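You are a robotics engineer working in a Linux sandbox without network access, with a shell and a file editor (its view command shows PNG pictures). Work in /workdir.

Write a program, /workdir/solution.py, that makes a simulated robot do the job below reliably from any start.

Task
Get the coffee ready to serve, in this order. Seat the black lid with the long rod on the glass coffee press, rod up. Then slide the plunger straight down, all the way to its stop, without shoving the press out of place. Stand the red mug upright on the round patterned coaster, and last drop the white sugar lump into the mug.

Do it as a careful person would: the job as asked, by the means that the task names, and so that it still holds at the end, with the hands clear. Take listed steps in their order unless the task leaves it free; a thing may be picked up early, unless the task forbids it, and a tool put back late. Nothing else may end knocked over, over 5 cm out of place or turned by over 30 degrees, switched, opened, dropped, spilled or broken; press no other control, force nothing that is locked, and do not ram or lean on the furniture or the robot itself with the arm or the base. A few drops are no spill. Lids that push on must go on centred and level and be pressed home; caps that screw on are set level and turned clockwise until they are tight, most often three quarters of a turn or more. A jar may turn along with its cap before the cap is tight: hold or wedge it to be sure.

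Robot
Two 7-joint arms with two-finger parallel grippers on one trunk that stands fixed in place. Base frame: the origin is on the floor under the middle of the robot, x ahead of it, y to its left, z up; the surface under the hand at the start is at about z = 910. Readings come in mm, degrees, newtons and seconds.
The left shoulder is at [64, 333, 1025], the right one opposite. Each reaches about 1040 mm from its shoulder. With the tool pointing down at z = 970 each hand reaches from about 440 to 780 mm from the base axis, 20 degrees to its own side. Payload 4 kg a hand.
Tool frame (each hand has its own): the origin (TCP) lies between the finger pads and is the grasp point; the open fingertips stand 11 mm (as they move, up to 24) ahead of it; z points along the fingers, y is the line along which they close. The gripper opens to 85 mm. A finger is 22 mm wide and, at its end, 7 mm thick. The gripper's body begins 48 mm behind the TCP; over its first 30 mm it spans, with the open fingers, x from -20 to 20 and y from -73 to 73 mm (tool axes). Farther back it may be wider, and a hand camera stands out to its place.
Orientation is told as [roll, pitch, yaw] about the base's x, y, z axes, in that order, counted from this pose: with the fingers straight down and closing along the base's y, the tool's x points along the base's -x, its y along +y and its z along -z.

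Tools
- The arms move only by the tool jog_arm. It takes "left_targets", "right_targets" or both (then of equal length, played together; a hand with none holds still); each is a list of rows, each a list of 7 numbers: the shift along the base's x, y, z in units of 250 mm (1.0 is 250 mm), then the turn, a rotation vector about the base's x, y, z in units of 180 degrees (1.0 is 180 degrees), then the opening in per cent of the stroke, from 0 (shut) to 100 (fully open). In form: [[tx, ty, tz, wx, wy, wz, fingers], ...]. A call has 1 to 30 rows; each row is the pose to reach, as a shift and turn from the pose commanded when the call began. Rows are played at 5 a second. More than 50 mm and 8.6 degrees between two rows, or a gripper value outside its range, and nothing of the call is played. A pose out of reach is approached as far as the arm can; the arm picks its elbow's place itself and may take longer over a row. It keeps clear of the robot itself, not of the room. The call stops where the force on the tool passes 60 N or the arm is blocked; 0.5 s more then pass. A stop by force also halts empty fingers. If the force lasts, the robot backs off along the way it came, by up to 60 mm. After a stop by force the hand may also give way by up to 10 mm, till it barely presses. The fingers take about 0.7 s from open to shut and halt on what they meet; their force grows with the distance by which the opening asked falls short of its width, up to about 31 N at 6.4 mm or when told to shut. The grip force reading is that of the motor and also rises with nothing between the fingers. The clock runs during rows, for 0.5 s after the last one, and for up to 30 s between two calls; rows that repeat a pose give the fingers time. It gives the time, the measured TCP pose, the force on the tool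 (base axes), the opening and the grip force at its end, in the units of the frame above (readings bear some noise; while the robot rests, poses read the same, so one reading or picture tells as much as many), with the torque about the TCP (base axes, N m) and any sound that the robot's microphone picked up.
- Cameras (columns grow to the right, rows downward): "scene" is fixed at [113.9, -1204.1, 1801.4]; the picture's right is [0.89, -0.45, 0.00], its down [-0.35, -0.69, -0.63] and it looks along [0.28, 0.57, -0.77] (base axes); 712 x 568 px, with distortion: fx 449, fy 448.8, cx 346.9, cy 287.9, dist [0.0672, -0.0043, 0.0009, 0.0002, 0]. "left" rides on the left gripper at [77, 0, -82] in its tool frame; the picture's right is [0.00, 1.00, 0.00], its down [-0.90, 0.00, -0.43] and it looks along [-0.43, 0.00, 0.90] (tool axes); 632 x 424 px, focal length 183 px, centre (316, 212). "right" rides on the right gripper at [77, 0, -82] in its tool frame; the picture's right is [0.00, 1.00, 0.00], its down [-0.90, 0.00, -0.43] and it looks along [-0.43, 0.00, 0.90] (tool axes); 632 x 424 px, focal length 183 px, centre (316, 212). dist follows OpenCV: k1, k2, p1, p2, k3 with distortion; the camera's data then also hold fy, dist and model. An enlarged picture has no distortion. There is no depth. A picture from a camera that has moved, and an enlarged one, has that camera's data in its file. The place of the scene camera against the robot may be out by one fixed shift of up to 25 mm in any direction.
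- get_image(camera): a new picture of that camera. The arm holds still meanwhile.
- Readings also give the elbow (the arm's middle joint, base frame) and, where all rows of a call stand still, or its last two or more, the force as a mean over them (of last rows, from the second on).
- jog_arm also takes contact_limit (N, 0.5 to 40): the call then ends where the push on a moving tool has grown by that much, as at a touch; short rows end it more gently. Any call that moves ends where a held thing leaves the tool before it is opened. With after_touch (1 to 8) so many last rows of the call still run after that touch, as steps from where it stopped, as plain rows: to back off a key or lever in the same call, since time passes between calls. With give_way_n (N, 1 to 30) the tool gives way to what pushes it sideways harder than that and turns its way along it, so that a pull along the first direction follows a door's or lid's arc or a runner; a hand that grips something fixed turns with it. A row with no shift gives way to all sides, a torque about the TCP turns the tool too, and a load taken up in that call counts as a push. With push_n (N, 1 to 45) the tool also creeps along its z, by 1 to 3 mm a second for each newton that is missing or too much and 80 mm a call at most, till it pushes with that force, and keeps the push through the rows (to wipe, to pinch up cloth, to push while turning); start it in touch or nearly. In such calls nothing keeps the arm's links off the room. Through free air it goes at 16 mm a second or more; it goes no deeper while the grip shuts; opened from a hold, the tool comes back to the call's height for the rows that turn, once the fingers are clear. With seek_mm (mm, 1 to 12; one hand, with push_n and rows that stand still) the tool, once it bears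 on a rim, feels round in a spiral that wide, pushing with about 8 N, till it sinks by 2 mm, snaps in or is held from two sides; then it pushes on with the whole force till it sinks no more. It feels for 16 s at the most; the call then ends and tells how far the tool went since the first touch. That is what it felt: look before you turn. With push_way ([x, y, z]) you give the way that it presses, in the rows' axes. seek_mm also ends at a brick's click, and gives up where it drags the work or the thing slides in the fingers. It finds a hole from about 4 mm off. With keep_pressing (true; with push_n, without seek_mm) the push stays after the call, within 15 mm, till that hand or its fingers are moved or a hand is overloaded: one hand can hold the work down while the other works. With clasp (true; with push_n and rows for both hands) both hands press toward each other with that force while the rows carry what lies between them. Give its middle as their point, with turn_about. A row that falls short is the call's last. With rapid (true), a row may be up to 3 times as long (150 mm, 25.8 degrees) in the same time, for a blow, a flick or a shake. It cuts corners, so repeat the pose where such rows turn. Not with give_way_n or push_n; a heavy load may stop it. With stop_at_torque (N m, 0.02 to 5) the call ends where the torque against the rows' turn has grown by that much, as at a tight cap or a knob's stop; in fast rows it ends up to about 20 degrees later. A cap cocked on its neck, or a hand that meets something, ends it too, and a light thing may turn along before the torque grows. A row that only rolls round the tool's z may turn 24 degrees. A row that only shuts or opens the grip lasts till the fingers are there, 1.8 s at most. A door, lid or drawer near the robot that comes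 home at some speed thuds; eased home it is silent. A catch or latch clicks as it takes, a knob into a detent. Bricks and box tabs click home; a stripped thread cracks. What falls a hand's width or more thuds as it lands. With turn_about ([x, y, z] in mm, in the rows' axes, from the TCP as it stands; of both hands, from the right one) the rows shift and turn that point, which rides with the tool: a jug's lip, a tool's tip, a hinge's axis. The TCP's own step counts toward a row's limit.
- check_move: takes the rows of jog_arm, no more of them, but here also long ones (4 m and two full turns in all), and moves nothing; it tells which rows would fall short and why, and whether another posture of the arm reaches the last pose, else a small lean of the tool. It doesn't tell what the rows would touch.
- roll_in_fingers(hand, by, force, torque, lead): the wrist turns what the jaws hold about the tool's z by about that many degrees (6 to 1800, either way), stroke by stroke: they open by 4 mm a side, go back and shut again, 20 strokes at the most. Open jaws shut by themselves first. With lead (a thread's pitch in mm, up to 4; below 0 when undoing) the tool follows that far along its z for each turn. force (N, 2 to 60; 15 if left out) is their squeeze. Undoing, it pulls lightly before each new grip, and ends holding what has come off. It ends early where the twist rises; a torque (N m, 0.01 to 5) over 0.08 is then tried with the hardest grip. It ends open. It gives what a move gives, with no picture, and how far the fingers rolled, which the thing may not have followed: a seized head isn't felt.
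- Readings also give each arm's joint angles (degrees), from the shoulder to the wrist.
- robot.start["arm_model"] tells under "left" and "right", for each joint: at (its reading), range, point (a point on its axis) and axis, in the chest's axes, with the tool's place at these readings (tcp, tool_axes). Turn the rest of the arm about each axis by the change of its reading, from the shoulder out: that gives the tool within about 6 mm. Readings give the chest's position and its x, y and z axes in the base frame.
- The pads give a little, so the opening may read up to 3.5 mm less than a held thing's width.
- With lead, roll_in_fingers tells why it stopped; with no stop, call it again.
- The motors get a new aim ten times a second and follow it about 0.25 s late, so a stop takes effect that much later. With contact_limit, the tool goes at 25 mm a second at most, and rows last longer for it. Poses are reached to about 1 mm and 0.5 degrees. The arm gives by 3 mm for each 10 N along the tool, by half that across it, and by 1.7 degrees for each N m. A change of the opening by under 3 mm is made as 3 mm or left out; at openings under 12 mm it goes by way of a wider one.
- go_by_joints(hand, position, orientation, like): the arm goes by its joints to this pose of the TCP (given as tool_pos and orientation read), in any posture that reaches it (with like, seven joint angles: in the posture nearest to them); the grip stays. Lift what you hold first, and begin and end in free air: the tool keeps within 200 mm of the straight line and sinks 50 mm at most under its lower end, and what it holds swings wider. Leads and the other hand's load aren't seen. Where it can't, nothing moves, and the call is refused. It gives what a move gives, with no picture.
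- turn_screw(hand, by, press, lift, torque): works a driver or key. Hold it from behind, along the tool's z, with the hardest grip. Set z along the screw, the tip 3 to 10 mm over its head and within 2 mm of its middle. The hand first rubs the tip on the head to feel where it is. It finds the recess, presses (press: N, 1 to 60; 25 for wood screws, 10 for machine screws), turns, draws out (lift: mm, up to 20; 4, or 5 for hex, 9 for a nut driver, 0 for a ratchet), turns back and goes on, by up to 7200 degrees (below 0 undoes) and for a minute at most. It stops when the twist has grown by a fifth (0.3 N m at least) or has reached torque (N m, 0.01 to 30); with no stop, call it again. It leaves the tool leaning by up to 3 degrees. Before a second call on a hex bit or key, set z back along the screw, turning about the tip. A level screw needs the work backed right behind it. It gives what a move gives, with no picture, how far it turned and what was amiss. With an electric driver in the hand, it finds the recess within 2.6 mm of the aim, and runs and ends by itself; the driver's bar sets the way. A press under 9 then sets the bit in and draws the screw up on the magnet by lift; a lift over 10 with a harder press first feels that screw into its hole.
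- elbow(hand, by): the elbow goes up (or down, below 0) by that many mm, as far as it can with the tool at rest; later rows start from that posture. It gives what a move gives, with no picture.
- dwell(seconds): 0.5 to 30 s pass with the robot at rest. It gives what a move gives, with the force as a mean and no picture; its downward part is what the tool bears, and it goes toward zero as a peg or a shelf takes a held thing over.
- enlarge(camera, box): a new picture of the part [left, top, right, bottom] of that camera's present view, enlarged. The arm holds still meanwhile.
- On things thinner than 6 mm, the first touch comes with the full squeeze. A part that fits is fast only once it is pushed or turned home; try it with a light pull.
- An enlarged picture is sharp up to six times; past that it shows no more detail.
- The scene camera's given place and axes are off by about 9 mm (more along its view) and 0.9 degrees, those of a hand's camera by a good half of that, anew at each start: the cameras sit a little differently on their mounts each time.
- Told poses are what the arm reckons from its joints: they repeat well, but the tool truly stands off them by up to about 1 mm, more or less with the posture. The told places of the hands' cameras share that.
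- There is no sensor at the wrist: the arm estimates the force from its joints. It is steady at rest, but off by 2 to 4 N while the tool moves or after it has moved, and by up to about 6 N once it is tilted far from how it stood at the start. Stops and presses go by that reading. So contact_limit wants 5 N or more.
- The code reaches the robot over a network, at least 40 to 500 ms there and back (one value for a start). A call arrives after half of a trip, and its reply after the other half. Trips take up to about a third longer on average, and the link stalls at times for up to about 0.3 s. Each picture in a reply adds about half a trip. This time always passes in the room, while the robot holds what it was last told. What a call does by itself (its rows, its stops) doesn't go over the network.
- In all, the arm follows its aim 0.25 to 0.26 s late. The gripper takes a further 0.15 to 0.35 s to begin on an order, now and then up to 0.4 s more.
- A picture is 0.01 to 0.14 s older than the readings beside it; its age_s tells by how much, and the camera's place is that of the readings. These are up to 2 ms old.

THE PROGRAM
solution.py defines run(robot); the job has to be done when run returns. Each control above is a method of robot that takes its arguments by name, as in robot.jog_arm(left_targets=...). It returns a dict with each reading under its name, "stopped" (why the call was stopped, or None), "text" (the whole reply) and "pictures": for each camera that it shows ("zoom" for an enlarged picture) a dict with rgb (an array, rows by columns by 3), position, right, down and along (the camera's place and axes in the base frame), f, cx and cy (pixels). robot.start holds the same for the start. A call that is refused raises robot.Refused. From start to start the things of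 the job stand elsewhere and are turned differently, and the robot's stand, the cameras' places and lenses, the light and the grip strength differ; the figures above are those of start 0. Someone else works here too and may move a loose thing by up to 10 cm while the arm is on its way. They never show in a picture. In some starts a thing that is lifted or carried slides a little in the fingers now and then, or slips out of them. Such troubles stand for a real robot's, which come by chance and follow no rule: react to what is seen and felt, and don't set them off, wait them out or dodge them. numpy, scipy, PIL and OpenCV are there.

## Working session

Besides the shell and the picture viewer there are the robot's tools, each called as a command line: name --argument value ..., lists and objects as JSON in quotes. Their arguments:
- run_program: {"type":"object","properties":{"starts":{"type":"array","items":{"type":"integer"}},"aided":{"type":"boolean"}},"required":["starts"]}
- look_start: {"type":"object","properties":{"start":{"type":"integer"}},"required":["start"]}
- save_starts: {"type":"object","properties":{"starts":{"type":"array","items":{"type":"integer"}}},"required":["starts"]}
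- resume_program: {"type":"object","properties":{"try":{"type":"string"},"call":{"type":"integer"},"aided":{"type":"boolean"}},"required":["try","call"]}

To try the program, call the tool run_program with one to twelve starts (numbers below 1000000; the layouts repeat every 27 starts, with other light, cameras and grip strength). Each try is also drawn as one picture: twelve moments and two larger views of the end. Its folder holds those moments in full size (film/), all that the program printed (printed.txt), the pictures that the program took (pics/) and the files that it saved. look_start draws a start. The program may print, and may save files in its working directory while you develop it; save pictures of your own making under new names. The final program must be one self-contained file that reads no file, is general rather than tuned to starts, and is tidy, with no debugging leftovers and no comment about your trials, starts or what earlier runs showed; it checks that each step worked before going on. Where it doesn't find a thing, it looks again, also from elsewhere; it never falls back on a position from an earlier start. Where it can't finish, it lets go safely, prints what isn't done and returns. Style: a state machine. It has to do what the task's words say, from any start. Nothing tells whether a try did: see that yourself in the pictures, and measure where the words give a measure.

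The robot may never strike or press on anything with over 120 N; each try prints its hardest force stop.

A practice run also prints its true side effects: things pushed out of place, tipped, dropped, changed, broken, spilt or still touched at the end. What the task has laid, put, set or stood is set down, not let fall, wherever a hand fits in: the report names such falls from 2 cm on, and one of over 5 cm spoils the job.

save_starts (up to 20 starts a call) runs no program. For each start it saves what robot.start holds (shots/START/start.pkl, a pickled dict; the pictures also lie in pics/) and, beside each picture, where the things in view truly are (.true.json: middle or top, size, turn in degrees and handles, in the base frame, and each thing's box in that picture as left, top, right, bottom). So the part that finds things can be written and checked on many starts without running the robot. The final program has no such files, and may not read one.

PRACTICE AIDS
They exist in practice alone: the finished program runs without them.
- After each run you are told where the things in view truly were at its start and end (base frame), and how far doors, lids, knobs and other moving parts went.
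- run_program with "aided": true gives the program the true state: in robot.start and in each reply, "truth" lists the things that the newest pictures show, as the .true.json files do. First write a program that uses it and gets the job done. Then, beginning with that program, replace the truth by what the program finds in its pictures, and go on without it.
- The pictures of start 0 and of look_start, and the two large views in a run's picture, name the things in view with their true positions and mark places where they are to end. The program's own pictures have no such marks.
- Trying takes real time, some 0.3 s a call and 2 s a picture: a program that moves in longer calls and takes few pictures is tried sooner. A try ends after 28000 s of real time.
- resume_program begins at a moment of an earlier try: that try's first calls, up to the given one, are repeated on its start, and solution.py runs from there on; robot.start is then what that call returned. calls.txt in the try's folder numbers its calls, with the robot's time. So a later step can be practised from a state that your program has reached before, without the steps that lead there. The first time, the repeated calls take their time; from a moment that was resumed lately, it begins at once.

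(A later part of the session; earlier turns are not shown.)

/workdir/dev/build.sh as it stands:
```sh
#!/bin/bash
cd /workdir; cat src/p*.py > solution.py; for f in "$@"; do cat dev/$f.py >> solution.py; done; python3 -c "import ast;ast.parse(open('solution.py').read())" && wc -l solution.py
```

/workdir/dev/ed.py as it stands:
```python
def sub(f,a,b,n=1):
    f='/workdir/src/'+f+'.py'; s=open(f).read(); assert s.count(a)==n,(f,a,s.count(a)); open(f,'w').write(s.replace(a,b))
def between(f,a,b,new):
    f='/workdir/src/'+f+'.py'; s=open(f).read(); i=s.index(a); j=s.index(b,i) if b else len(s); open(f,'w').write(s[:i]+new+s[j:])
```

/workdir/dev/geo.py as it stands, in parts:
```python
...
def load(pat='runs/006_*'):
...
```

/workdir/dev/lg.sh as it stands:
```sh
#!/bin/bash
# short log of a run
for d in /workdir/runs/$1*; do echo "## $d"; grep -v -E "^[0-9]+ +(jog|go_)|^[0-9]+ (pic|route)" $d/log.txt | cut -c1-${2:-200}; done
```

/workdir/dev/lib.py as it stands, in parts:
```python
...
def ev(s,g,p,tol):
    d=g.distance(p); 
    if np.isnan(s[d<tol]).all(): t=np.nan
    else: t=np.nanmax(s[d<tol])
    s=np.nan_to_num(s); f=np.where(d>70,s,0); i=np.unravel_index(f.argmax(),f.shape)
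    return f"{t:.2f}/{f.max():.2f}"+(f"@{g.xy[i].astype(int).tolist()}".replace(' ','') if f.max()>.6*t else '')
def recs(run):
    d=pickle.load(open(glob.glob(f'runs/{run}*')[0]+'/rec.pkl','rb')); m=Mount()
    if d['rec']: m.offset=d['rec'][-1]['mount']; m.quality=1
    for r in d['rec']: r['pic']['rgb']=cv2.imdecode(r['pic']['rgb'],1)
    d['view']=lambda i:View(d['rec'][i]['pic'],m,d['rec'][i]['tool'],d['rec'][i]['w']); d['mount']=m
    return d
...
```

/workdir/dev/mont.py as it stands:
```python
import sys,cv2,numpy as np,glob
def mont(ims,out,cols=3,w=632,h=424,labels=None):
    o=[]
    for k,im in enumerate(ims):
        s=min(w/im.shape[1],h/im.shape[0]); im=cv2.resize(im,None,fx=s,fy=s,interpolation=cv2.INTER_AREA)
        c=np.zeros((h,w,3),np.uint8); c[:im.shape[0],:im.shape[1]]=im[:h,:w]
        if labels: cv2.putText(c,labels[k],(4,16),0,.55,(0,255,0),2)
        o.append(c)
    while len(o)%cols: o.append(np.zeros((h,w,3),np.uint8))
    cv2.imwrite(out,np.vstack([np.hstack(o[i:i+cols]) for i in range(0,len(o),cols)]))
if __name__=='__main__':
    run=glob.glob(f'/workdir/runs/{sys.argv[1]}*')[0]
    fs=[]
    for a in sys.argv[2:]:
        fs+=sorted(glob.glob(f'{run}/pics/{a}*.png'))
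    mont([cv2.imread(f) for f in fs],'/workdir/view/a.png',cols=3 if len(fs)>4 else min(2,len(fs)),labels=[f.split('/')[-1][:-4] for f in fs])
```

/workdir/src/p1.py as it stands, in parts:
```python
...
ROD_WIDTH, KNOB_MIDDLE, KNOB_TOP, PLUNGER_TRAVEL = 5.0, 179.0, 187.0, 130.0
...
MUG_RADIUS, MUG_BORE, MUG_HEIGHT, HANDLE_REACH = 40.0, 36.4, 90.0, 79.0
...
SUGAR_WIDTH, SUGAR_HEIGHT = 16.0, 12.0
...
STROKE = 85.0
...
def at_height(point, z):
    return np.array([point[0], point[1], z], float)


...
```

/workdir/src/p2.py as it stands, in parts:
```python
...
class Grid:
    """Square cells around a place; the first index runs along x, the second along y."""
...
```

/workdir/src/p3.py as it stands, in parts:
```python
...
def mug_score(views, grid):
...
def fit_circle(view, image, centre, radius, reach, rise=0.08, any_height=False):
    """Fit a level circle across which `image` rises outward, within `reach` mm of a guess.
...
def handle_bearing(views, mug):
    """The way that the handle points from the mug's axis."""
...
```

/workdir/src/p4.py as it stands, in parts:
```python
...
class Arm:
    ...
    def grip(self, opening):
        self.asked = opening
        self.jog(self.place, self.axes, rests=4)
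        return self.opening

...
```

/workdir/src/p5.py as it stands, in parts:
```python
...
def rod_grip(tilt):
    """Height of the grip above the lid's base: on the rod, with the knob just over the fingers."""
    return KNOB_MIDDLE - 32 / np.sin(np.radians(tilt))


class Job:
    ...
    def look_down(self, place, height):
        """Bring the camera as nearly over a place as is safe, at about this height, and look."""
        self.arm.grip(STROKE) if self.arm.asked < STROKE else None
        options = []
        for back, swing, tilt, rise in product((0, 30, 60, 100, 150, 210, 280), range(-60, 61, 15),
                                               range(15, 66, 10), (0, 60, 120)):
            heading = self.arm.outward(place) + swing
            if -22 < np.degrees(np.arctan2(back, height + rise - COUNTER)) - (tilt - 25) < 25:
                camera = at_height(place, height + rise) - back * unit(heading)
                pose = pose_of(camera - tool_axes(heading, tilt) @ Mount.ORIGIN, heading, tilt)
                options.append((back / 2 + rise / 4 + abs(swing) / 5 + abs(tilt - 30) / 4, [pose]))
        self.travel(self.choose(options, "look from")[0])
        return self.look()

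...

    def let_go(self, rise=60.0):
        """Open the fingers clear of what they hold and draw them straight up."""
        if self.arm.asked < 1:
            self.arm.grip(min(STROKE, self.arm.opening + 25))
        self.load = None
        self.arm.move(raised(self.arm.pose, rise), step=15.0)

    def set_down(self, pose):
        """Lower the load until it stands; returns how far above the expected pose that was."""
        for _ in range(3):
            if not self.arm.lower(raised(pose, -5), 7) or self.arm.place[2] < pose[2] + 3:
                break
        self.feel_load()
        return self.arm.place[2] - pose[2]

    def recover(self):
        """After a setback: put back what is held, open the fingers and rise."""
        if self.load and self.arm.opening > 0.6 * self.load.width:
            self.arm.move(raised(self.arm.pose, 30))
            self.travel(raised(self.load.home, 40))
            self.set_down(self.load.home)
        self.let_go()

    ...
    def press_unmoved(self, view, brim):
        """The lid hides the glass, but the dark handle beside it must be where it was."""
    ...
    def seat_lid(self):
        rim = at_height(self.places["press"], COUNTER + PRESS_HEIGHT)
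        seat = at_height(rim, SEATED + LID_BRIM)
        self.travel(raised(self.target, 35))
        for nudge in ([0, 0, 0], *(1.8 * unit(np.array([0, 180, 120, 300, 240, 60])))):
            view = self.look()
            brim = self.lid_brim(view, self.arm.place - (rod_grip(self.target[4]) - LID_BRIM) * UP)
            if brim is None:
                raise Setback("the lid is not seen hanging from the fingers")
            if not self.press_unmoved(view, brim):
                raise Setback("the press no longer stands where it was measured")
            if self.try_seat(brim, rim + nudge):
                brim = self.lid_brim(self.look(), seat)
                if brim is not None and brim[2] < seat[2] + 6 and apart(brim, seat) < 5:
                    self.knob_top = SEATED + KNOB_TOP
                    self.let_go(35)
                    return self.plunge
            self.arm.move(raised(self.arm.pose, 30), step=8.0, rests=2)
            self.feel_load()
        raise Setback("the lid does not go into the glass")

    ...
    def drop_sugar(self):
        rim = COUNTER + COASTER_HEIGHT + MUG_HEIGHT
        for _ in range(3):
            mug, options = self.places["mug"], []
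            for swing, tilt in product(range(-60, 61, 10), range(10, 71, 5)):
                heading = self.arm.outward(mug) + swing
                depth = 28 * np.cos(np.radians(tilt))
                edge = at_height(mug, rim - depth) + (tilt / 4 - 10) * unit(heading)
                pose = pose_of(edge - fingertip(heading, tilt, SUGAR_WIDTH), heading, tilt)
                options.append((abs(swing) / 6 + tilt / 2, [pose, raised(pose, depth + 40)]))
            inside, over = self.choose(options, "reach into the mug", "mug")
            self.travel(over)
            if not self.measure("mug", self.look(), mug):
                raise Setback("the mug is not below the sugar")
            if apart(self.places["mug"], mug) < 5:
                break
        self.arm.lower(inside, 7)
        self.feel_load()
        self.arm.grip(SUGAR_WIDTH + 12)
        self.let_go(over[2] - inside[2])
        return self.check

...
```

```bash
cd /workdir && python3 - <<'E'
exec(open('dev/ed.py').read())
sub('p5','''    def let_go(self, rise=60.0):
        """Open the fingers clear of what they hold and draw them straight up."""
        if self.arm.asked < 1:
            self.arm.grip(min(STROKE, self.arm.opening + 25))
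''','''    def let_go(self, rise, opening=STROKE):
        """Open the fingers clear of what they hold and draw them straight up."""
        self.arm.grip(opening)
''')
sub('p5','self.let_go(35)','self.let_go(KNOB_TOP + 35 - rod_grip(self.target[4]))')
sub('p5','''        self.arm.grip(SUGAR_WIDTH + 12)
        self.let_go(over[2] - inside[2])''','''        self.let_go(over[2] - inside[2], SUGAR_WIDTH + 10)''')
sub('p5','''            self.set_down(self.load.home)
        self.let_go()''','''            self.set_down(self.load.home)
        self.let_go(100)''')
sub('p5','if not self.press_unmoved(view, brim):','if not np.any(nudge) and not self.press_unmoved(view, brim):')
sub('p5','''        self.arm.grip(STROKE) if self.arm.asked < STROKE else None
''','''        if self.arm.asked < STROKE:
            self.arm.grip(STROKE)
''')
E
dev/build.sh harness
```

```text
1291 solution.py
```

run_program --starts '[0,1,3]' --aided true

```text
start 0: the program ran to its end; ended at 378 s after 227 calls; force stops 0; side effects: none; picture: runs/014_start0/film.png
truly, at the start (base frame, mm): cafetiere lid middle [360.0, -643.0, 930.0], turned -15.0 degrees; cafetiere middle [527.0, -271.0, 992.0], turned 60.0 degrees; cafetiere plunger middle [360.0, -643.0, 1002.0], slid to 0.5 (shut 0.0, open 130.0); mug middle [466.0, -874.0, 955.0], turned 55.0 degrees; coaster middle [325.0, -995.0, 913.0], turned -62.0 degrees; sugar lump middle [306.0, -744.0, 916.0], turned 172.0 degrees; pepper mill head middle [638.0, -242.0, 1144.0], turned to 0.0 degrees (shut 0.0, open 360.0); spice jar middle [600.0, -193.0, 952.0], turned -90.0 degrees; pepper mill middle [638.0, -242.0, 1012.0], turned -90.0 degrees; radio volume knob middle [736.0, -201.0, 1206.0], turned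 to 0.0 degrees (shut 0.0, open 140.0); radio tuning knob middle [736.0, -263.0, 1206.0], turned to 0.0 degrees (shut 0.0, open 180.0); vinegar bottle middle [600.0, -502.0, 1042.0], turned -90.0 degrees; oil bottle middle [600.0, -427.0, 1005.0], turned -90.0 degrees
truly, at the end (base frame, mm): cafetiere lid middle [516.0, -292.0, 1083.0], turned 56.0 degrees; cafetiere middle [527.0, -271.0, 992.0], turned 60.0 degrees; cafetiere plunger middle [516.0, -292.0, 1026.0], slid to 130.0 (shut 0.0, open 130.0); mug middle [319.0, -986.0, 961.0], turned 75.0 degrees; coaster middle [315.0, -1003.0, 913.0], turned -61.0 degrees; sugar lump middle [306.0, -744.0, 916.0], turned 172.0 degrees; cooking spoon middle [676.0, -767.0, 1053.0], turned 92.0 degrees; cooking spoon middle [701.0, -764.0, 1049.0], turned 87.0 degrees; cooking spoon middle [715.0, -819.0, 1051.0], turned -90.0 degrees; vinegar bottle middle [600.0, -502.0, 1042.0], turned -90.0 degrees; utensil crock middle [700.0, -792.0, 995.0], turned -90.0 degrees
truly, parts that move: cafetiere plunger slides from 0 (shut) to 130 (open) mm: 0.5 at the start, 0.5 to 130 on the way, 130 at the end; pepper mill head turns from 0 (shut) to 360 (open) degrees: 0 at the start, 0 to 0 on the way, 0 at the end; radio volume knob turns from 0 (shut) to 140 (open) degrees: 0 at the start, 0 to 0 on the way, 0 at the end; radio tuning knob turns from 0 (shut) to 180 (open) degrees: 0 at the start, 0 to 0 on the way, 0 at the end; pan drawer slides from 0 (shut) to 400 (open) mm: 0 at the start, 0 to 0 on the way, 0 at the end; narrow drawer slides from 0 (shut) to 400 (open) mm: 0 at the start, 0 to 0 on the way, 0 at the end; baking drawer slides from 0 (shut) to 400 (open) mm: 0 at the start, 0 to 0 on the way, 0 at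 the end
place_mug: a move was stopped: stopped in row 9 (right hand): the held thing left the tool; the commanded pose is now the measured one
recover the mug has slipped out of the fingers
place_mug: the mug is not seen upright on the coaster
pick_mug: the coaster is not to be seen
pick_mug: the coaster is not to be seen
Not done

start 1: the program ran to its end; ended at 392 s after 248 calls; force stops 0; side effects: none; picture: runs/014_start1/film.png
truly, at the start (base frame, mm): cafetiere lid middle [457.0, 365.0, 930.0], turned 50.0 degrees; cafetiere middle [321.0, 527.0, 992.0], turned 150.0 degrees; cafetiere plunger middle [457.0, 365.0, 1002.0], slid to 0.5 (shut 0.0, open 130.0); mug middle [888.0, 451.0, 955.0], turned 146.0 degrees; coaster middle [873.0, 319.0, 913.0], turned 91.0 degrees; sugar lump middle [669.0, 424.0, 916.0], turned 114.0 degrees; pepper mill head middle [292.0, 638.0, 1144.0], turned to 0.0 degrees (shut 0.0, open 360.0); pepper mill middle [292.0, 638.0, 1012.0], turned 0.0 degrees; radio tuning knob middle [313.0, 736.0, 1206.0], turned to 0.0 degrees (shut 0.0, open 180.0); radio volume knob middle [251.0, 736.0, 1206.0], turned to 0.0 degrees (shut 0.0, open 140.0); spice jar middle [243.0, 600.0, 952.0], turned 0.0 degrees; spice jar middle [412.0, 630.0, 975.0], turned 0.0 degrees; oil bottle middle [477.0, 600.0, 1005.0], turned 0.0 degrees; radio middle [282.0, 780.0, 1235.0], turned 0.0 degrees; recipe tin lid middle [307.0, 785.0, 1098.0], turned 0.0 degrees; vinegar bottle middle [552.0, 600.0, 1042.0], turned 0.0 degrees
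truly, at the end (base frame, mm): cafetiere lid middle [341.0, 515.0, 1083.0], turned 149.0 degrees; cafetiere middle [321.0, 527.0, 992.0], turned 150.0 degrees; cafetiere plunger middle [341.0, 515.0, 1026.0], slid to 130.0 (shut 0.0, open 130.0); mug middle [856.0, 329.0, 961.0], turned 148.0 degrees; coaster middle [873.0, 319.0, 913.0], turned 91.0 degrees; sugar lump middle [669.0, 424.0, 916.0], turned 114.0 degrees; pepper mill head middle [292.0, 638.0, 1144.0], turned to 0.0 degrees (shut 0.0, open 360.0); radio tuning knob middle [313.0, 736.0, 1206.0], turned to 0.0 degrees (shut 0.0, open 180.0); radio volume knob middle [251.0, 736.0, 1206.0], turned to 0.0 degrees (shut 0.0, open 140.0); pepper mill middle [292.0, 638.0, 1012.0], turned 0.0 degrees; radio middle [282.0, 780.0, 1235.0], turned 0.0 degrees; spice jar middle [243.0, 600.0, 952.0], turned 0.0 degrees; spice jar middle [412.0, 630.0, 975.0], turned 0.0 degrees; oil bottle middle [477.0, 600.0, 1005.0], turned 0.0 degrees; recipe tin lid middle [307.0, 785.0, 1098.0], turned 0.0 degrees; vinegar bottle middle [552.0, 600.0, 1042.0], turned 0.0 degrees
truly, parts that move: cafetiere plunger slides from 0 (shut) to 130 (open) mm: 0.5 at the start, 0.4 to 130 on the way, 130 at the end; pepper mill head turns from 0 (shut) to 360 (open) degrees: 0 at the start, 0 to 0 on the way, 0 at the end; radio tuning knob turns from 0 (shut) to 180 (open) degrees: 0 at the start, 0 to 0 on the way, 0 at the end; radio volume knob turns from 0 (shut) to 140 (open) degrees: 0 at the start, 0 to 0 on the way, 0 at the end; pan drawer slides from 0 (shut) to 400 (open) mm: 0 at the start, 0 to 0 on the way, 0 at the end; narrow drawer slides from 0 (shut) to 400 (open) mm: 0 at the start, 0 to 0 on the way,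 0 at the end
place_mug: the mug is not seen upright on the coaster
pick_mug: the coaster is not to be seen
pick_mug: the coaster is not to be seen
pick_mug: the coaster is not to be seen
Not done

start 3: the program ran to its end; ended at 521 s after 287 calls; force stops 0; side effects: none; picture: runs/014_start3/film.png
truly, at the start (base frame, mm): cafetiere lid middle [617.0, 368.0, 930.0], turned 168.0 degrees; cafetiere middle [371.0, 477.0, 992.0], turned 150.0 degrees; cafetiere plunger middle [617.0, 368.0, 1002.0], slid to 0.5 (shut 0.0, open 130.0); mug middle [763.0, 273.0, 955.0], turned -94.0 degrees; coaster middle [957.0, 343.0, 913.0], turned 130.0 degrees; sugar lump middle [685.0, 451.0, 916.0], turned 179.0 degrees; pepper mill head middle [342.0, 588.0, 1144.0], turned to 0.0 degrees (shut 0.0, open 360.0); pepper mill middle [342.0, 588.0, 1012.0], turned 0.0 degrees; radio tuning knob middle [363.0, 686.0, 1206.0], turned to 0.0 degrees (shut 0.0, open 180.0); radio volume knob middle [301.0, 686.0, 1206.0], turned to 0.0 degrees (shut 0.0, open 140.0); spice jar middle [293.0, 550.0, 952.0], turned 0.0 degrees; spice jar middle [462.0, 580.0, 975.0], turned 0.0 degrees; oil bottle middle [527.0, 550.0, 1005.0], turned 0.0 degrees; radio middle [332.0, 730.0, 1235.0], turned 0.0 degrees; vinegar bottle middle [602.0, 550.0, 1042.0], turned 0.0 degrees; recipe tin lid middle [357.0, 735.0, 1098.0], turned 0.0 degrees
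truly, at the end (base frame, mm): cafetiere lid middle [392.0, 465.0, 1083.0], turned -99.0 degrees; cafetiere middle [371.0, 477.0, 992.0], turned 150.0 degrees; cafetiere plunger middle [392.0, 465.0, 1026.0], slid to 130.0 (shut 0.0, open 130.0); mug middle [763.0, 273.0, 955.0], turned -94.0 degrees; coaster middle [957.0, 343.0, 913.0], turned 130.0 degrees; sugar lump middle [685.0, 451.0, 916.0], turned 179.0 degrees; vinegar bottle middle [602.0, 550.0, 1042.0], turned 0.0 degrees; cooking spoon middle [867.0, 626.0, 1053.0], turned -178.0 degrees; cooking spoon middle [865.0, 651.0, 1049.0], turned 177.0 degrees; oil bottle middle [527.0, 550.0, 1005.0], turned 0.0 degrees; sauce bottle middle [587.0, 650.0, 1020.0], turned 0.0 degrees; cooking spoon middle [919.0, 665.0, 1051.0], turned 0.0 degrees; utensil crock middle [892.0, 650.0, 995.0], turned 0.0 degrees; spice jar middle [462.0, 580.0, 975.0], turned 0.0 degrees
truly, parts that move: cafetiere plunger slides from 0 (shut) to 130 (open) mm: 0.5 at the start, 0.4 to 130 on the way, 130 at the end; pepper mill head turns from 0 (shut) to 360 (open) degrees: 0 at the start, 0 to 0 on the way, 0 at the end; radio tuning knob turns from 0 (shut) to 180 (open) degrees: 0 at the start, 0 to 0 on the way, 0 at the end; radio volume knob turns from 0 (shut) to 140 (open) degrees: 0 at the start, 0 to 0 on the way, 0 at the end; pan drawer slides from 0 (shut) to 400 (open) mm: 0 at the start, 0 to 0 on the way, 0 at the end; narrow drawer slides from 0 (shut) to 400 (open) mm: 0 at the start, 0 to 0 on the way, 0 at the end
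pick_mug: the mug does not stay in its place
pick_mug: the mug does not stay in its place
pick_mug: the mug does not stay in its place
pick_mug: the mug does not stay in its place
Not done
```

```bash
cd /workdir && dev/lg.sh 014 160 | head -150
```

```text
## /workdir/runs/014_start0
0 == get_ready
42 leads {'lid': [([361.0, -643.0], 1), ([508.0, -296.0], 377)], 'press': [([515.0, -295.0], 3)], 'mug': [([456.0, -888.0], 2)], 'coaster': [([326.0, -995.0], 1
42 == pick_lid
52 brim [ 360.6 -643.6  928.6] err [ 0.6 -0.6  1.6] lid-press [-154.8 -350.8  -62. ]
52 measure lid True [ 360.6 -643.6  910. ] err [ 0.6 -0.6]
62 measure press True [ 515.8 -292.4  910. ] err [ 1.  -0.2]
68 measure press True [ 515.4 -292.1  910. ] err [0.6 0.1]
76 brim [ 360.  -643.7  928.5] err [ 0.  -0.7  1.5] lid-press [-154.8 -350.8  -62. ]
76 measure lid True [ 360.  -643.7  910. ] err [ 0.  -0.7]
89 == seat_lid
101 brim [ 515.  -292.6 1116.2] err [-0.   0.4  2.2] lid-press [  0.2  -0.8 125. ]
111 brim [ 516.1 -291.9 1082.2] err [0.1 0.1 2.2] lid-press [ 1.2  0.2 90. ]
117 == plunge
117 brim [ 516.  -291.9 1081.2] err [1.  0.1 1.2] lid-press [ 0.2  0.2 91. ]
122 TRUTH moved rod [ 515. -292. 1155.] -> [ 515. -292. 1042.]
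129 TRUTH moved rod [ 515. -292. 1042.] -> [ 516. -293. 1026.]
137 == pick_mug
154 measure coaster True [ 325.3 -995.2  910. ] err [ 0.3 -0.2]
161 measure mug True [ 454.5 -889.8  910. ] err [-0.3  0.1]
165 measure mug True [ 454.7 -889.4  910. ] err [-0.1  0.6]
176 == place_mug
176 TRUTH moved coaster [ 325. -995.  913.] -> [  315. -1003.   913.]
179 SETBACK a move was stopped: stopped in row 9 (right hand): the held thing left the tool; the commanded pose is now the measured one
179 == recover
183 SETBACK the mug has slipped out of the fingers
183 == pick_mug
191 measure coaster True [  314.9 -1003.2   910. ] err [-0.1 -0.2]
196 measure mug True [ 402.5 -956.3  910. ] err [-0.8  0.3]
200 measure mug True [ 402.4 -956.2  910. ] err [-0.9  0.5]
211 == place_mug
224 measure mug False [  314.9 -1003.2   910. ] err None
224 SETBACK the mug is not seen upright on the coaster
224 == recover
229 == pick_mug
249 leads {'lid': [], 'press': [], 'mug': [([311.0, -1010.0], 6)], 'coaster': [], 'sugar': [([370.0, -959.0], 225), ([611.0, -569.0], 351), ([298.0, -1340.0], 5
274 leads {'lid': [([507.0, -300.0], 12)], 'press': [([512.0, -294.0], 3), ([565.0, -244.0], 69)], 'mug': [([314.0, -1010.0], 5)], 'coaster': [], 'sugar': [([30
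294 leads {'lid': [], 'press': [([513.0, -297.0], 5), ([553.0, -228.0], 75)], 'mug': [([312.0, -1010.0], 6)], 'coaster': [], 'sugar': [([306.0, -746.0], 2), ([2
294 SETBACK the coaster is not to be seen
294 == recover
300 == pick_mug
321 leads {'lid': [], 'press': [([517.0, -299.0], 8)], 'mug': [([311.0, -1010.0], 6)], 'coaster': [([268.0, -746.0], 261)], 'sugar': [([306.0, -746.0], 2), ([37
330 measure coaster False None err None
351 leads {'lid': [([507.0, -300.0], 12)], 'press': [([513.0, -295.0], 4), ([563.0, -245.0], 68)], 'mug': [([314.0, -1009.0], 5)], 'coaster': [], 'sugar': [([30
371 leads {'lid': [], 'press': [([514.0, -296.0], 4), ([556.0, -229.0], 76)], 'mug': [([313.0, -1010.0], 6)], 'coaster': [], 'sugar': [([306.0, -746.0], 2), ([2
371 SETBACK the coaster is not to be seen
371 == recover
378 cpu 37.48111422
## /workdir/runs/014_start1
0 == get_ready
36 leads {'lid': [([457.0, 365.0], 0), ([346.0, 510.0], 183)], 'press': [([342.0, 511.0], 4), ([317.0, 583.0], 73)], 'mug': [([903.0, 441.0], 2)], 'coaster': [(
36 == pick_lid
45 brim [457.5 364.6 928.3] err [ 0.5 -0.4  1.3] lid-press [ 114.8 -149.8  -62. ]
45 measure lid True [457.5 364.6 910. ] err [ 0.5 -0.4]
57 measure press True [341.9 515.  910. ] err [-0.4  0.3]
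61 measure press True [341.8 515.  910. ] err [-0.4  0.2]
74 brim [457.2 364.4 927.9] err [ 0.2 -0.6  0.9] lid-press [ 114.8 -149.8  -62. ]
74 measure lid True [457.2 364.4 910. ] err [ 0.2 -0.6]
88 == seat_lid
100 brim [ 342.1  515.6 1116.6] err [ 0.1 -0.4  1.6] lid-press [ -0.2   1.2 126. ]
109 brim [ 341.8  515.6 1081.7] err [-0.2 -0.4  1.7] lid-press [-0.2  1.2 91. ]
115 == plunge
115 brim [ 341.8  515.4 1081.2] err [-0.2 -0.6  1.2] lid-press [-0.2  1.2 91. ]
120 TRUTH moved rod [ 342.  516. 1153.] -> [ 342.  515. 1039.]
127 TRUTH moved rod [ 342.  515. 1039.] -> [ 341.  515. 1026.]
134 == pick_mug
147 measure coaster True [872.7 318.7 910. ] err [-0.3 -0.3]
153 measure mug True [903.  439.9 910. ] err [-1.2 -0.2]
156 measure mug True [903.  439.5 910. ] err [-1.1 -0.6]
168 == place_mug
180 measure mug False [872.7 318.7 910. ] err None
180 SETBACK the mug is not seen upright on the coaster
180 == recover
185 == pick_mug
203 leads {'lid': [], 'press': [([348.0, 512.0], 6), ([584.0, 663.0], 284)], 'mug': [([878.0, 315.0], 6)], 'coaster': [([548.0, 273.0], 328)], 'sugar': [([398.0
211 measure coaster False None err None
230 leads {'lid': [([348.0, 505.0], 12)], 'press': [([346.0, 510.0], 6)], 'mug': [([875.0, 319.0], 2), ([1118.0, 260.0], 252)], 'coaster': [], 'sugar': [([668.0
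247 leads {'lid': [([347.0, 508.0], 9)], 'press': [([344.0, 510.0], 5), ([388.0, 575.0], 75)], 'mug': [([876.0, 316.0], 4)], 'coaster': [], 'sugar': [([670.0, 4
247 SETBACK the coaster is not to be seen
247 == recover
253 == pick_mug
269 leads {'lid': [([356.0, 518.0], 15)], 'press': [([348.0, 514.0], 6)], 'mug': [([878.0, 315.0], 6)], 'coaster': [([549.0, 272.0], 327)], 'sugar': [([399.0, 6
279 measure coaster False None err None
297 leads {'lid': [([346.0, 506.0], 11)], 'press': [([345.0, 509.0], 6)], 'mug': [([875.0, 319.0], 2), ([1116.0, 259.0], 251)], 'coaster': [], 'sugar': [([669.0
315 leads {'lid': [([347.0, 508.0], 9)], 'press': [([344.0, 510.0], 5)], 'mug': [([877.0, 316.0], 5)], 'coaster': [], 'sugar': [([670.0, 422.0], 2), ([236.0, 47
315 SETBACK the coaster is not to be seen
315 == recover
322 == pick_mug
341 leads {'lid': [([357.0, 518.0], 16)], 'press': [([348.0, 514.0], 6)], 'mug': [([878.0, 315.0], 6)], 'coaster': [([550.0, 272.0], 326)], 'sugar': [([402.0, 6
351 measure coaster False None err None
368 leads {'lid': [([346.0, 505.0], 11)], 'press': [([344.0, 510.0], 5)], 'mug': [([876.0, 318.0], 3), ([1116.0, 259.0], 251)], 'coaster': [], 'sugar': [([669.0
385 leads {'lid': [([347.0, 508.0], 9)], 'press': [([344.0, 510.0], 5), ([390.0, 574.0], 76)], 'mug': [([876.0, 316.0], 4)], 'coaster': [], 'sugar': [([670.0, 4
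385 SETBACK the coaster is not to be seen
385 == recover
392 cpu 45.689624663
## /workdir/runs/014_start3
0 == get_ready
42 leads {'lid': [([617.0, 369.0], 1), ([400.0, 466.0], 239)], 'press': [([396.0, 463.0], 4)], 'mug': [([764.0, 292.0], 0)], 'coaster': [([959.0, 343.0], 2)], '
42 == pick_lid
51 brim [617.9 368.1 927.6] err [0.9 0.1 0.6] lid-press [224.8 -96.8 -62. ]
51 measure lid True [617.9 368.1 910. ] err [0.9 0.1]
62 measure press True [392.3 465.6 910. ] err [0.1 0.9]
66 measure press True [392.1 466.  910. ] err [-0.1  1.2]
76 brim [617.7 368.4 927.6] err [0.7 0.4 0.6] lid-press [224.8 -96.8 -62. ]
76 measure lid True [617.7 368.4 910. ] err [0.7 0.4]
90 == seat_lid
101 brim [ 392.5  465.5 1115.4] err [0.5 0.5 1.4] lid-press [ -0.2   0.2 125. ]
112 brim [ 392.1  465.4 1080.9] err [0.1 0.4 0.9] lid-press [-0.2  0.2 91. ]
119 == plunge
119 brim [ 392.1  465.9 1080.2] err [0.1 0.9 0.2] lid-press [-0.2  0.2 91. ]
126 TRUTH moved rod [ 392.  465. 1154.] -> [ 392.  465. 1040.]
133 TRUTH moved rod [ 392.  465. 1040.] -> [ 392.  465. 1026.]
140 == pick_mug
155 measure coaster True [957.8 343.5 910. ] err [0.8 0.5]
165 measure mug True [765.3 291.6 910. ] err [ 1.  -0.9]
176 measure mug False [765.3 291.6 910. ] err None
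185 measure mug True [765. 292. 910.] err [ 0.6 -0.5]
194 measure mug False [765. 292. 910.] err None
203 measure mug True [764.3 292.1 910. ] err [-0.  -0.3]
212 measure mug False [764.3 292.1 910. ] err None
222 measure mug True [764.2 292.  910. ] err [-0.2 -0.4]
232 measure mug False [764.2 292.  910. ] err None
241 measure mug True [764.5 291.7 910. ] err [ 0.2 -0.7]
241 SETBACK the mug does not stay in its place
241 == recover
247 == pick_mug
253 measure coaster True [957.7 343.3 910. ] err [0.7 0.3]
259 measure mug True [763.9 292.2 910. ] err [-0.5 -0.3]
268 measure mug False [763.9 292.2 910. ] err None
276 measure mug True [764.1 291.9 910. ] err [-0.3 -0.5]
283 measure mug False [764.1 291.9 910. ] err None
292 measure mug True [764.9 292.  910. ] err [ 0.5 -0.5]
303 measure mug False [764.9 292.  910. ] err None
312 measure mug True [764.7 291.7 910. ] err [ 0.4 -0.8]
320 measure mug False [764.7 291.7 910. ] err None
331 measure mug True [764.  292.3 910. ] err [-0.3 -0.2]
331 SETBACK the mug does not stay in its place
331 == recover
336 == pick_mug
342 measure coaster True [957.8 343.4 910. ] err [0.8 0.4]
350 measure mug True [765.  291.6 910. ] err [ 0.6 -0.9]
359 measure mug False [765.  291.6 910. ] err None
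368 measure mug True [764.2 292.  910. ] err [-0.2 -0.5]
377 measure mug False [764.2 292.  910. ] err None
386 measure mug True [764.  292.1 910. ] err [-0.4 -0.3]
395 measure mug False [764.  292.1 910. ] err None
406 measure mug True [764.7 291.8 910. ] err [ 0.3 -0.6]
415 measure mug False [764.7 291.8 910. ] err None
424 measure mug True [764.9 291.5 910. ] err [ 0.5 -0.9]
424 SETBACK the mug does not stay in its place
```

View /workdir/runs/014_start0/film.png

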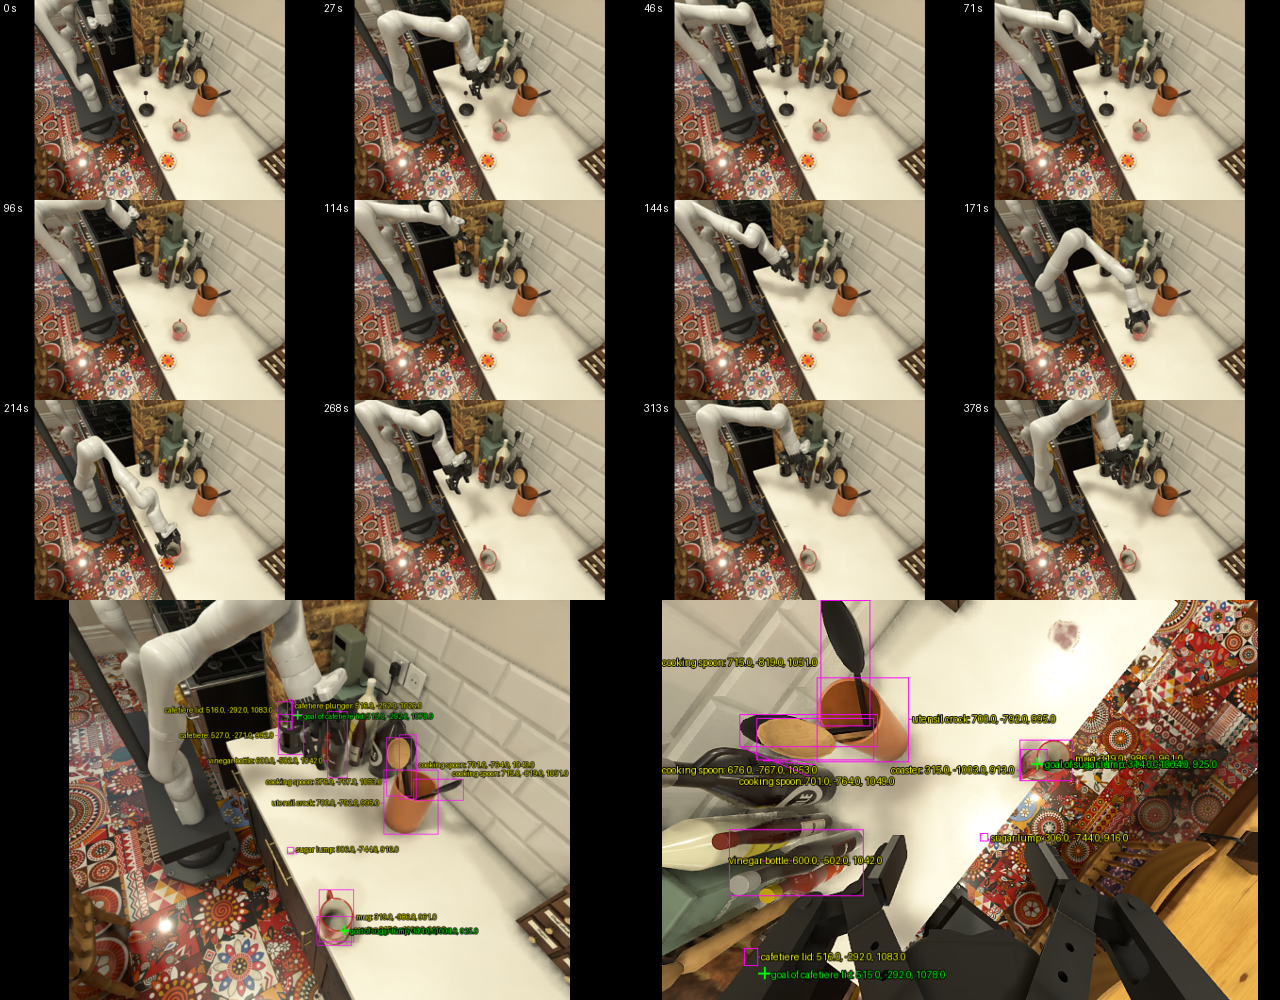

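```bash
cd /workdir && grep -B1 "measure mug" runs/014_start0/log.txt | grep -v "^--" | cut -c1-120; grep -B1 "measure mug" runs/014_start1/log.txt | grep -v "^--"| cut -c1-120;  grep -B1 "measure mug" runs/014_start3/log.txt | grep -v "^--"| head -6 | cut -c1-120; sed -n '/^165 measure/,/^224 SETBACK/p' runs/014_start0/log.txt | cut -c1-190
```

```text
161 pic 21 [ 435.5 -860.  1094.1  -54.9   25.1] f183 q0.98
161 measure mug True [ 454.5 -889.8  910. ] err [-0.3  0.1]
165 pic 22 [ 454.7 -889.6 1056.1  -90.    36.1] f183 q0.98
165 measure mug True [ 454.7 -889.4  910. ] err [-0.1  0.6]
196 pic 24 [ 434.5 -860.7 1093.5  -54.9   25.2] f183 q0.98
196 measure mug True [ 402.5 -956.3  910. ] err [-0.8  0.3]
200 pic 25 [ 402.5 -956.1 1056.3  -71.3   35.9] f183 q0.98
200 measure mug True [ 402.4 -956.2  910. ] err [-0.9  0.5]
224 pic 27 [  315.1 -1003.8  1042.6   -69.5    36. ] f183 q0.98
224 measure mug False [  314.9 -1003.2   910. ] err None
153 pic 21 [ 906.   441.3 1088.1    7.8   45. ] f183 q0.98
153 measure mug True [903.  439.9 910. ] err [-1.2 -0.2]
156 pic 22 [ 902.9  440.2 1055.6   -2.9   44.1] f183 q0.98
156 measure mug True [903.  439.5 910. ] err [-1.1 -0.6]
180 pic 24 [ 871.9  318.7 1046.2   -0.9   44.5] f183 q0.98
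180 measure mug False [872.7 318.7 910. ] err None
165 pic 21 [ 699.3  296.1 1093.5   -3.3   24.9] f183 q0.98
165 measure mug True [765.3 291.6 910. ] err [ 1.  -0.9]
176 pic 22 [ 764.9  292.2 1056.3   56.8   52.3] f183 q0.98
176 measure mug False [765.3 291.6 910. ] err None
185 pic 23 [ 730.2  293.7 1093.3   -3.2   25. ] f183 q0.98
185 measure mug True [765. 292. 910.] err [ 0.6 -0.5]
165 measure mug True [ 454.7 -889.4  910. ] err [-0.1  0.6]
167     jog [ 454.6 -889.7 1035.5] F [-1. -1.  0.] w 85.1 q [-34  36  19  70  17  50 -52]  
168     jog [ 453.7 -889.7 1026.4] F [-1. -0. -1.] w 85.1 q [-33  36  19  72  17  48 -52]  
171     jog [ 455.3 -889.3  985.8] F [-2. -2. -0.] w 85.1 q [-32  38  20  76  18  42 -55] 8 
172     jog [ 455.3 -889.3  986. ] F [-2. -2. -0.] w 85.1 q [-32  38  20  76  18  42 -55]  
174     jog [ 454.6 -888.8  986.4] F [-0. -2.  2.] w 81.3 q [-32  38  20  76  18  43 -54]  
176     jog [ 454.8 -890.1 1013.1] F [-0. -1. -4.] w 81.3 q [-34  37  18  73  18  46 -53]  
176 == place_mug
176 route [ 454.8 -890.1 1013.1  -89.8   35.7] [ 377.1 -953.2 1014.   -77.    35.9] [ 364.1 -963.7 1014.   -74.9   35.9] [ 325.3 -995.2 1014.   -68.5   36. ]
176 TRUTH moved coaster [ 325. -995.  913.] -> [  315. -1003.   913.]
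179     jog [ 377.1 -953.  1015.1] F [-1. -1.  1.] w 70.7 q [-55  33   6  78  12  36 -26]  stopped in row 9 (right hand): the held thing left the tool; the commanded pose is now the measured
179 SETBACK a move was stopped: stopped in row 9 (right hand): the held thing left the tool; the commanded pose is now the measured one
179 == recover
180     jog [ 377.5 -952.9 1045.6] F [-1. -1.  0.] w 0.0 q [-55  32   6  74  11  41 -24]  
180 route [ 377.5 -952.9 1045.6  -77.    35.7] [ 454.7 -889.4 1026.   -90.    36. ]
183     jog [ 454.4 -889.7 1025.4] F [-1. -1. -0.] w 0.0 q [-34  36  18  72  18  48 -53]  
183 SETBACK the mug has slipped out of the fingers
183 == pick_mug
186     jog [ 454.4 -889.7 1025.6] F [-1. -1. -0.] w 84.8 q [-34  36  18  72  18  48 -53]  
186 route [ 454.4 -889.7 1025.6  -89.7   36.2] [ 312.3 -962.4 1053.6  -68.5   25. ]
188     jog [ 383.  -925.9 1039.4] F [-0.  1. -1.] w 84.8 q [-52  32   8  72   9  48 -26]  
190     jog [ 312.4 -962.2 1053.7] F [-1. -0. -1.] w 84.8 q [-69  35  -1  62   1  58   0]  
191     jog [ 312.2 -962.2 1053.8] F [-1. -0.  0.] w 84.8 q [-69  34  -1  63   1  58  -1]  
191 pic 23 [ 312.2 -962.2 1053.8  -68.7   25.2] f183 q0.98
191 measure coaster True [  314.9 -1003.2   910. ] err [-0.1 -0.2]
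191 route [ 312.2 -962.2 1053.8  -68.7   25.2] [ 434.4 -860.5 1093.6  -54.9   25. ]
195     jog [ 434.5 -860.7 1093.5] F [-2. -1.  0.] w 84.8 q [-58  29  -6  64   4  62  -3]  
196     jog [ 434.5 -860.7 1093.5] F [-2. -1.  0.] w 84.8 q [-58  29  -6  64   4  62  -3]  
196 pic 24 [ 434.5 -860.7 1093.5  -54.9   25.2] f183 q0.98
196 measure mug True [ 402.5 -956.3  910. ] err [-0.8  0.3]
196 route [ 434.5 -860.7 1093.5  -54.9   25.2] [ 402.5 -956.3 1056.   -71.5   36. ]
199     jog [ 402.4 -956.3 1056.2] F [-1. -0.  0.] w 84.8 q [-57  33   3  70   8  43 -17]  
200     jog [ 402.5 -956.1 1056.3] F [-1. -1. -0.] w 84.8 q [-56  33   3  70   8  42 -17]  
200 pic 25 [ 402.5 -956.1 1056.3  -71.3   35.9] f183 q0.98
200 measure mug True [ 402.4 -956.2  910. ] err [-0.9  0.5]
202     jog [ 402.9 -956.3 1035.6] F [-1.  0. -0.] w 84.8 q [-55  34   4  73   9  39 -19]  
204     jog [ 402.  -956.3 1025.9] F [-1. -0. -1.] w 84.8 q [-56  34   4  74   9  37 -18]  
206     jog [ 402.5 -956.2  985.9] F [-1.  0.  1.] w 84.8 q [-55  36   5  78   9  31 -20] 8 
208     jog [ 402.5 -956.2  985.9] F [-1. -1.  0.] w 84.8 q [-55  36   5  78   9  32 -20]  
210     jog [ 402.9 -955.8  986.1] F [-1. -1. -0.] w 81.3 q [-55  36   5  78   9  32 -20]  
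211     jog [ 402.  -956.9 1013.7] F [-1. -0. -4.] w 81.3 q [-55  35   5  75   9  35 -18]  
211 == place_mug
211 route [ 402.  -956.9 1013.7  -71.3   36.2] [ 349.8 -984.7 1014.   -70.2   36.1] [  314.9 -1003.2  1014.    -69.5    36. ] [  314.9 -1003.2  1014.    -69.5    36. ]
214     jog [ 350.1 -984.5 1013.7] F [-2. -2. -4.] w 81.3 q [-65  34   0  76   5  34  -9]  
215     jog [  314.1 -1002.8  1013.9] F [-1. -0. -3.] w 81.3 q [-71  35  -3  74   3  35  -2]  
216     jog [  315.2 -1003.4  1014.2] F [-1. -1. -4.] w 81.3 q [-71  35  -3  74   4  35  -2]  
216 pic 26 [  315.2 -1003.4  1014.2   -69.1    35.8] f183 q0.98
218     jog [  314.8 -1002.7  1007.1] F [-1. -2. -3.] w 81.3 q [-71  35  -3  76   3  33  -3]  
220     jog [  314.5 -1003.9   992.4] F [-1. -2.  3.] w 81.3 q [-72  36  -5  76   5  31  -4] 7 
222     jog [  314.5 -1003.8   992.3] F [-1. -2.  0.] w 85.1 q [-72  36  -5  76   5  31  -4]  
224     jog [  315.1 -1003.8  1042.6] F [-2. -1. -1.] w 85.1 q [-72  34  -5  71   5  39  -3]  
224 pic 27 [  315.1 -1003.8  1042.6   -69.5    36. ] f183 q0.98
224 measure mug False [  314.9 -1003.2   910. ] err None
224 SETBACK the mug is not seen upright on the coaster
```

```bash
cd /workdir && cat > /tmp/a.py <<'E'
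exec(open('dev/lib.py').read())
ims=[]
for run,ii in(('014_start0',(26,27)),('014_start1',(23,24)),('014_start3',(21,22))):
    d=recs(run)
    for i in ii:
        v=d['view'](i); T=d['rec'][i]['T']; im=v.picture['rgb'][...,::-1].copy()
        g=Grid(T['mug'],240,2); s=mug_score([v],g)
        z=T['mug'][2]+45
        f=fit_circle(v,v.red,at_height(T['mug'],1000),MUG_BORE,5); f2=fit_circle(v,v.red,at_height(T['mug'],z),MUG_BORE,5)
        print(run,i,ev(s,g,T['mug'],8),f,f2,T['mug'],handle_bearing([v],T['mug']),T['mug_yaw'])
        ims.append(im)
mont(ims,'view/a.png',2)
E
python3 /tmp/a.py
```

```text
014_start0 26 0.07/0.15@[315,-1085] Circle(centre=array([  314.45, -1010.38,  1000.  ]), support=np.float64(0.19642857142857142)) Circle(centre=array([  315.52, -1004.01,  1028.  ]), support=np.float64(0.6111111111111112)) [  313.95 -1003.84   983.  ] (np.float64(-118.0), np.float32(0.52470946)) 75.0
014_start0 27 0.50/0.15 Circle(centre=array([  312.17, -1004.78,  1000.  ]), support=np.float64(0.36666666666666664)) Circle(centre=array([  313.89, -1004.32,  1006.  ]), support=np.float64(0.6166666666666667)) [  313.95 -1004.84   961.  ] (np.float64(76.0), np.float32(0.8574664)) 75.0
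014_start1 23 0.00/0.22@[1058,276] Circle(centre=array([ 874.54,  318.67, 1000.  ]), support=np.float64(0.0)) Circle(centre=array([ 874.15,  318.28, 1028.  ]), support=np.float64(0.9382716049382716)) [874.54 318.67 983.  ] (np.float64(-36.0), np.float32(0.26570368)) 148.0
014_start1 24 0.66/0.18 Circle(centre=array([ 872.96,  316.09, 1000.  ]), support=np.float64(0.35)) Circle(centre=array([ 872.4 ,  317.93, 1006.  ]), support=np.float64(0.6666666666666666)) [872.54 318.67 961.  ] (np.float64(148.0), np.float32(0.780738)) 148.0
014_start3 21 0.95/0.33 Circle(centre=array([ 765.33,  291.6 , 1000.  ]), support=np.float64(0.7416666666666667)) Circle(centre=array([ 765.33,  291.6 , 1000.  ]), support=np.float64(0.7416666666666667)) [764.36 292.45 955.  ] (np.float64(-92.0), np.float32(0.60375804)) -94.0
014_start3 22 0.00/0.31@[544,456] Circle(centre=array([ 764.53,  291.4 , 1000.  ]), support=np.float64(0.55)) Circle(centre=array([ 764.53,  291.4 , 1000.  ]), support=np.float64(0.55)) [764.36 292.45 955.  ] (np.float64(-180.0), np.float32(0.0)) -94.0
```

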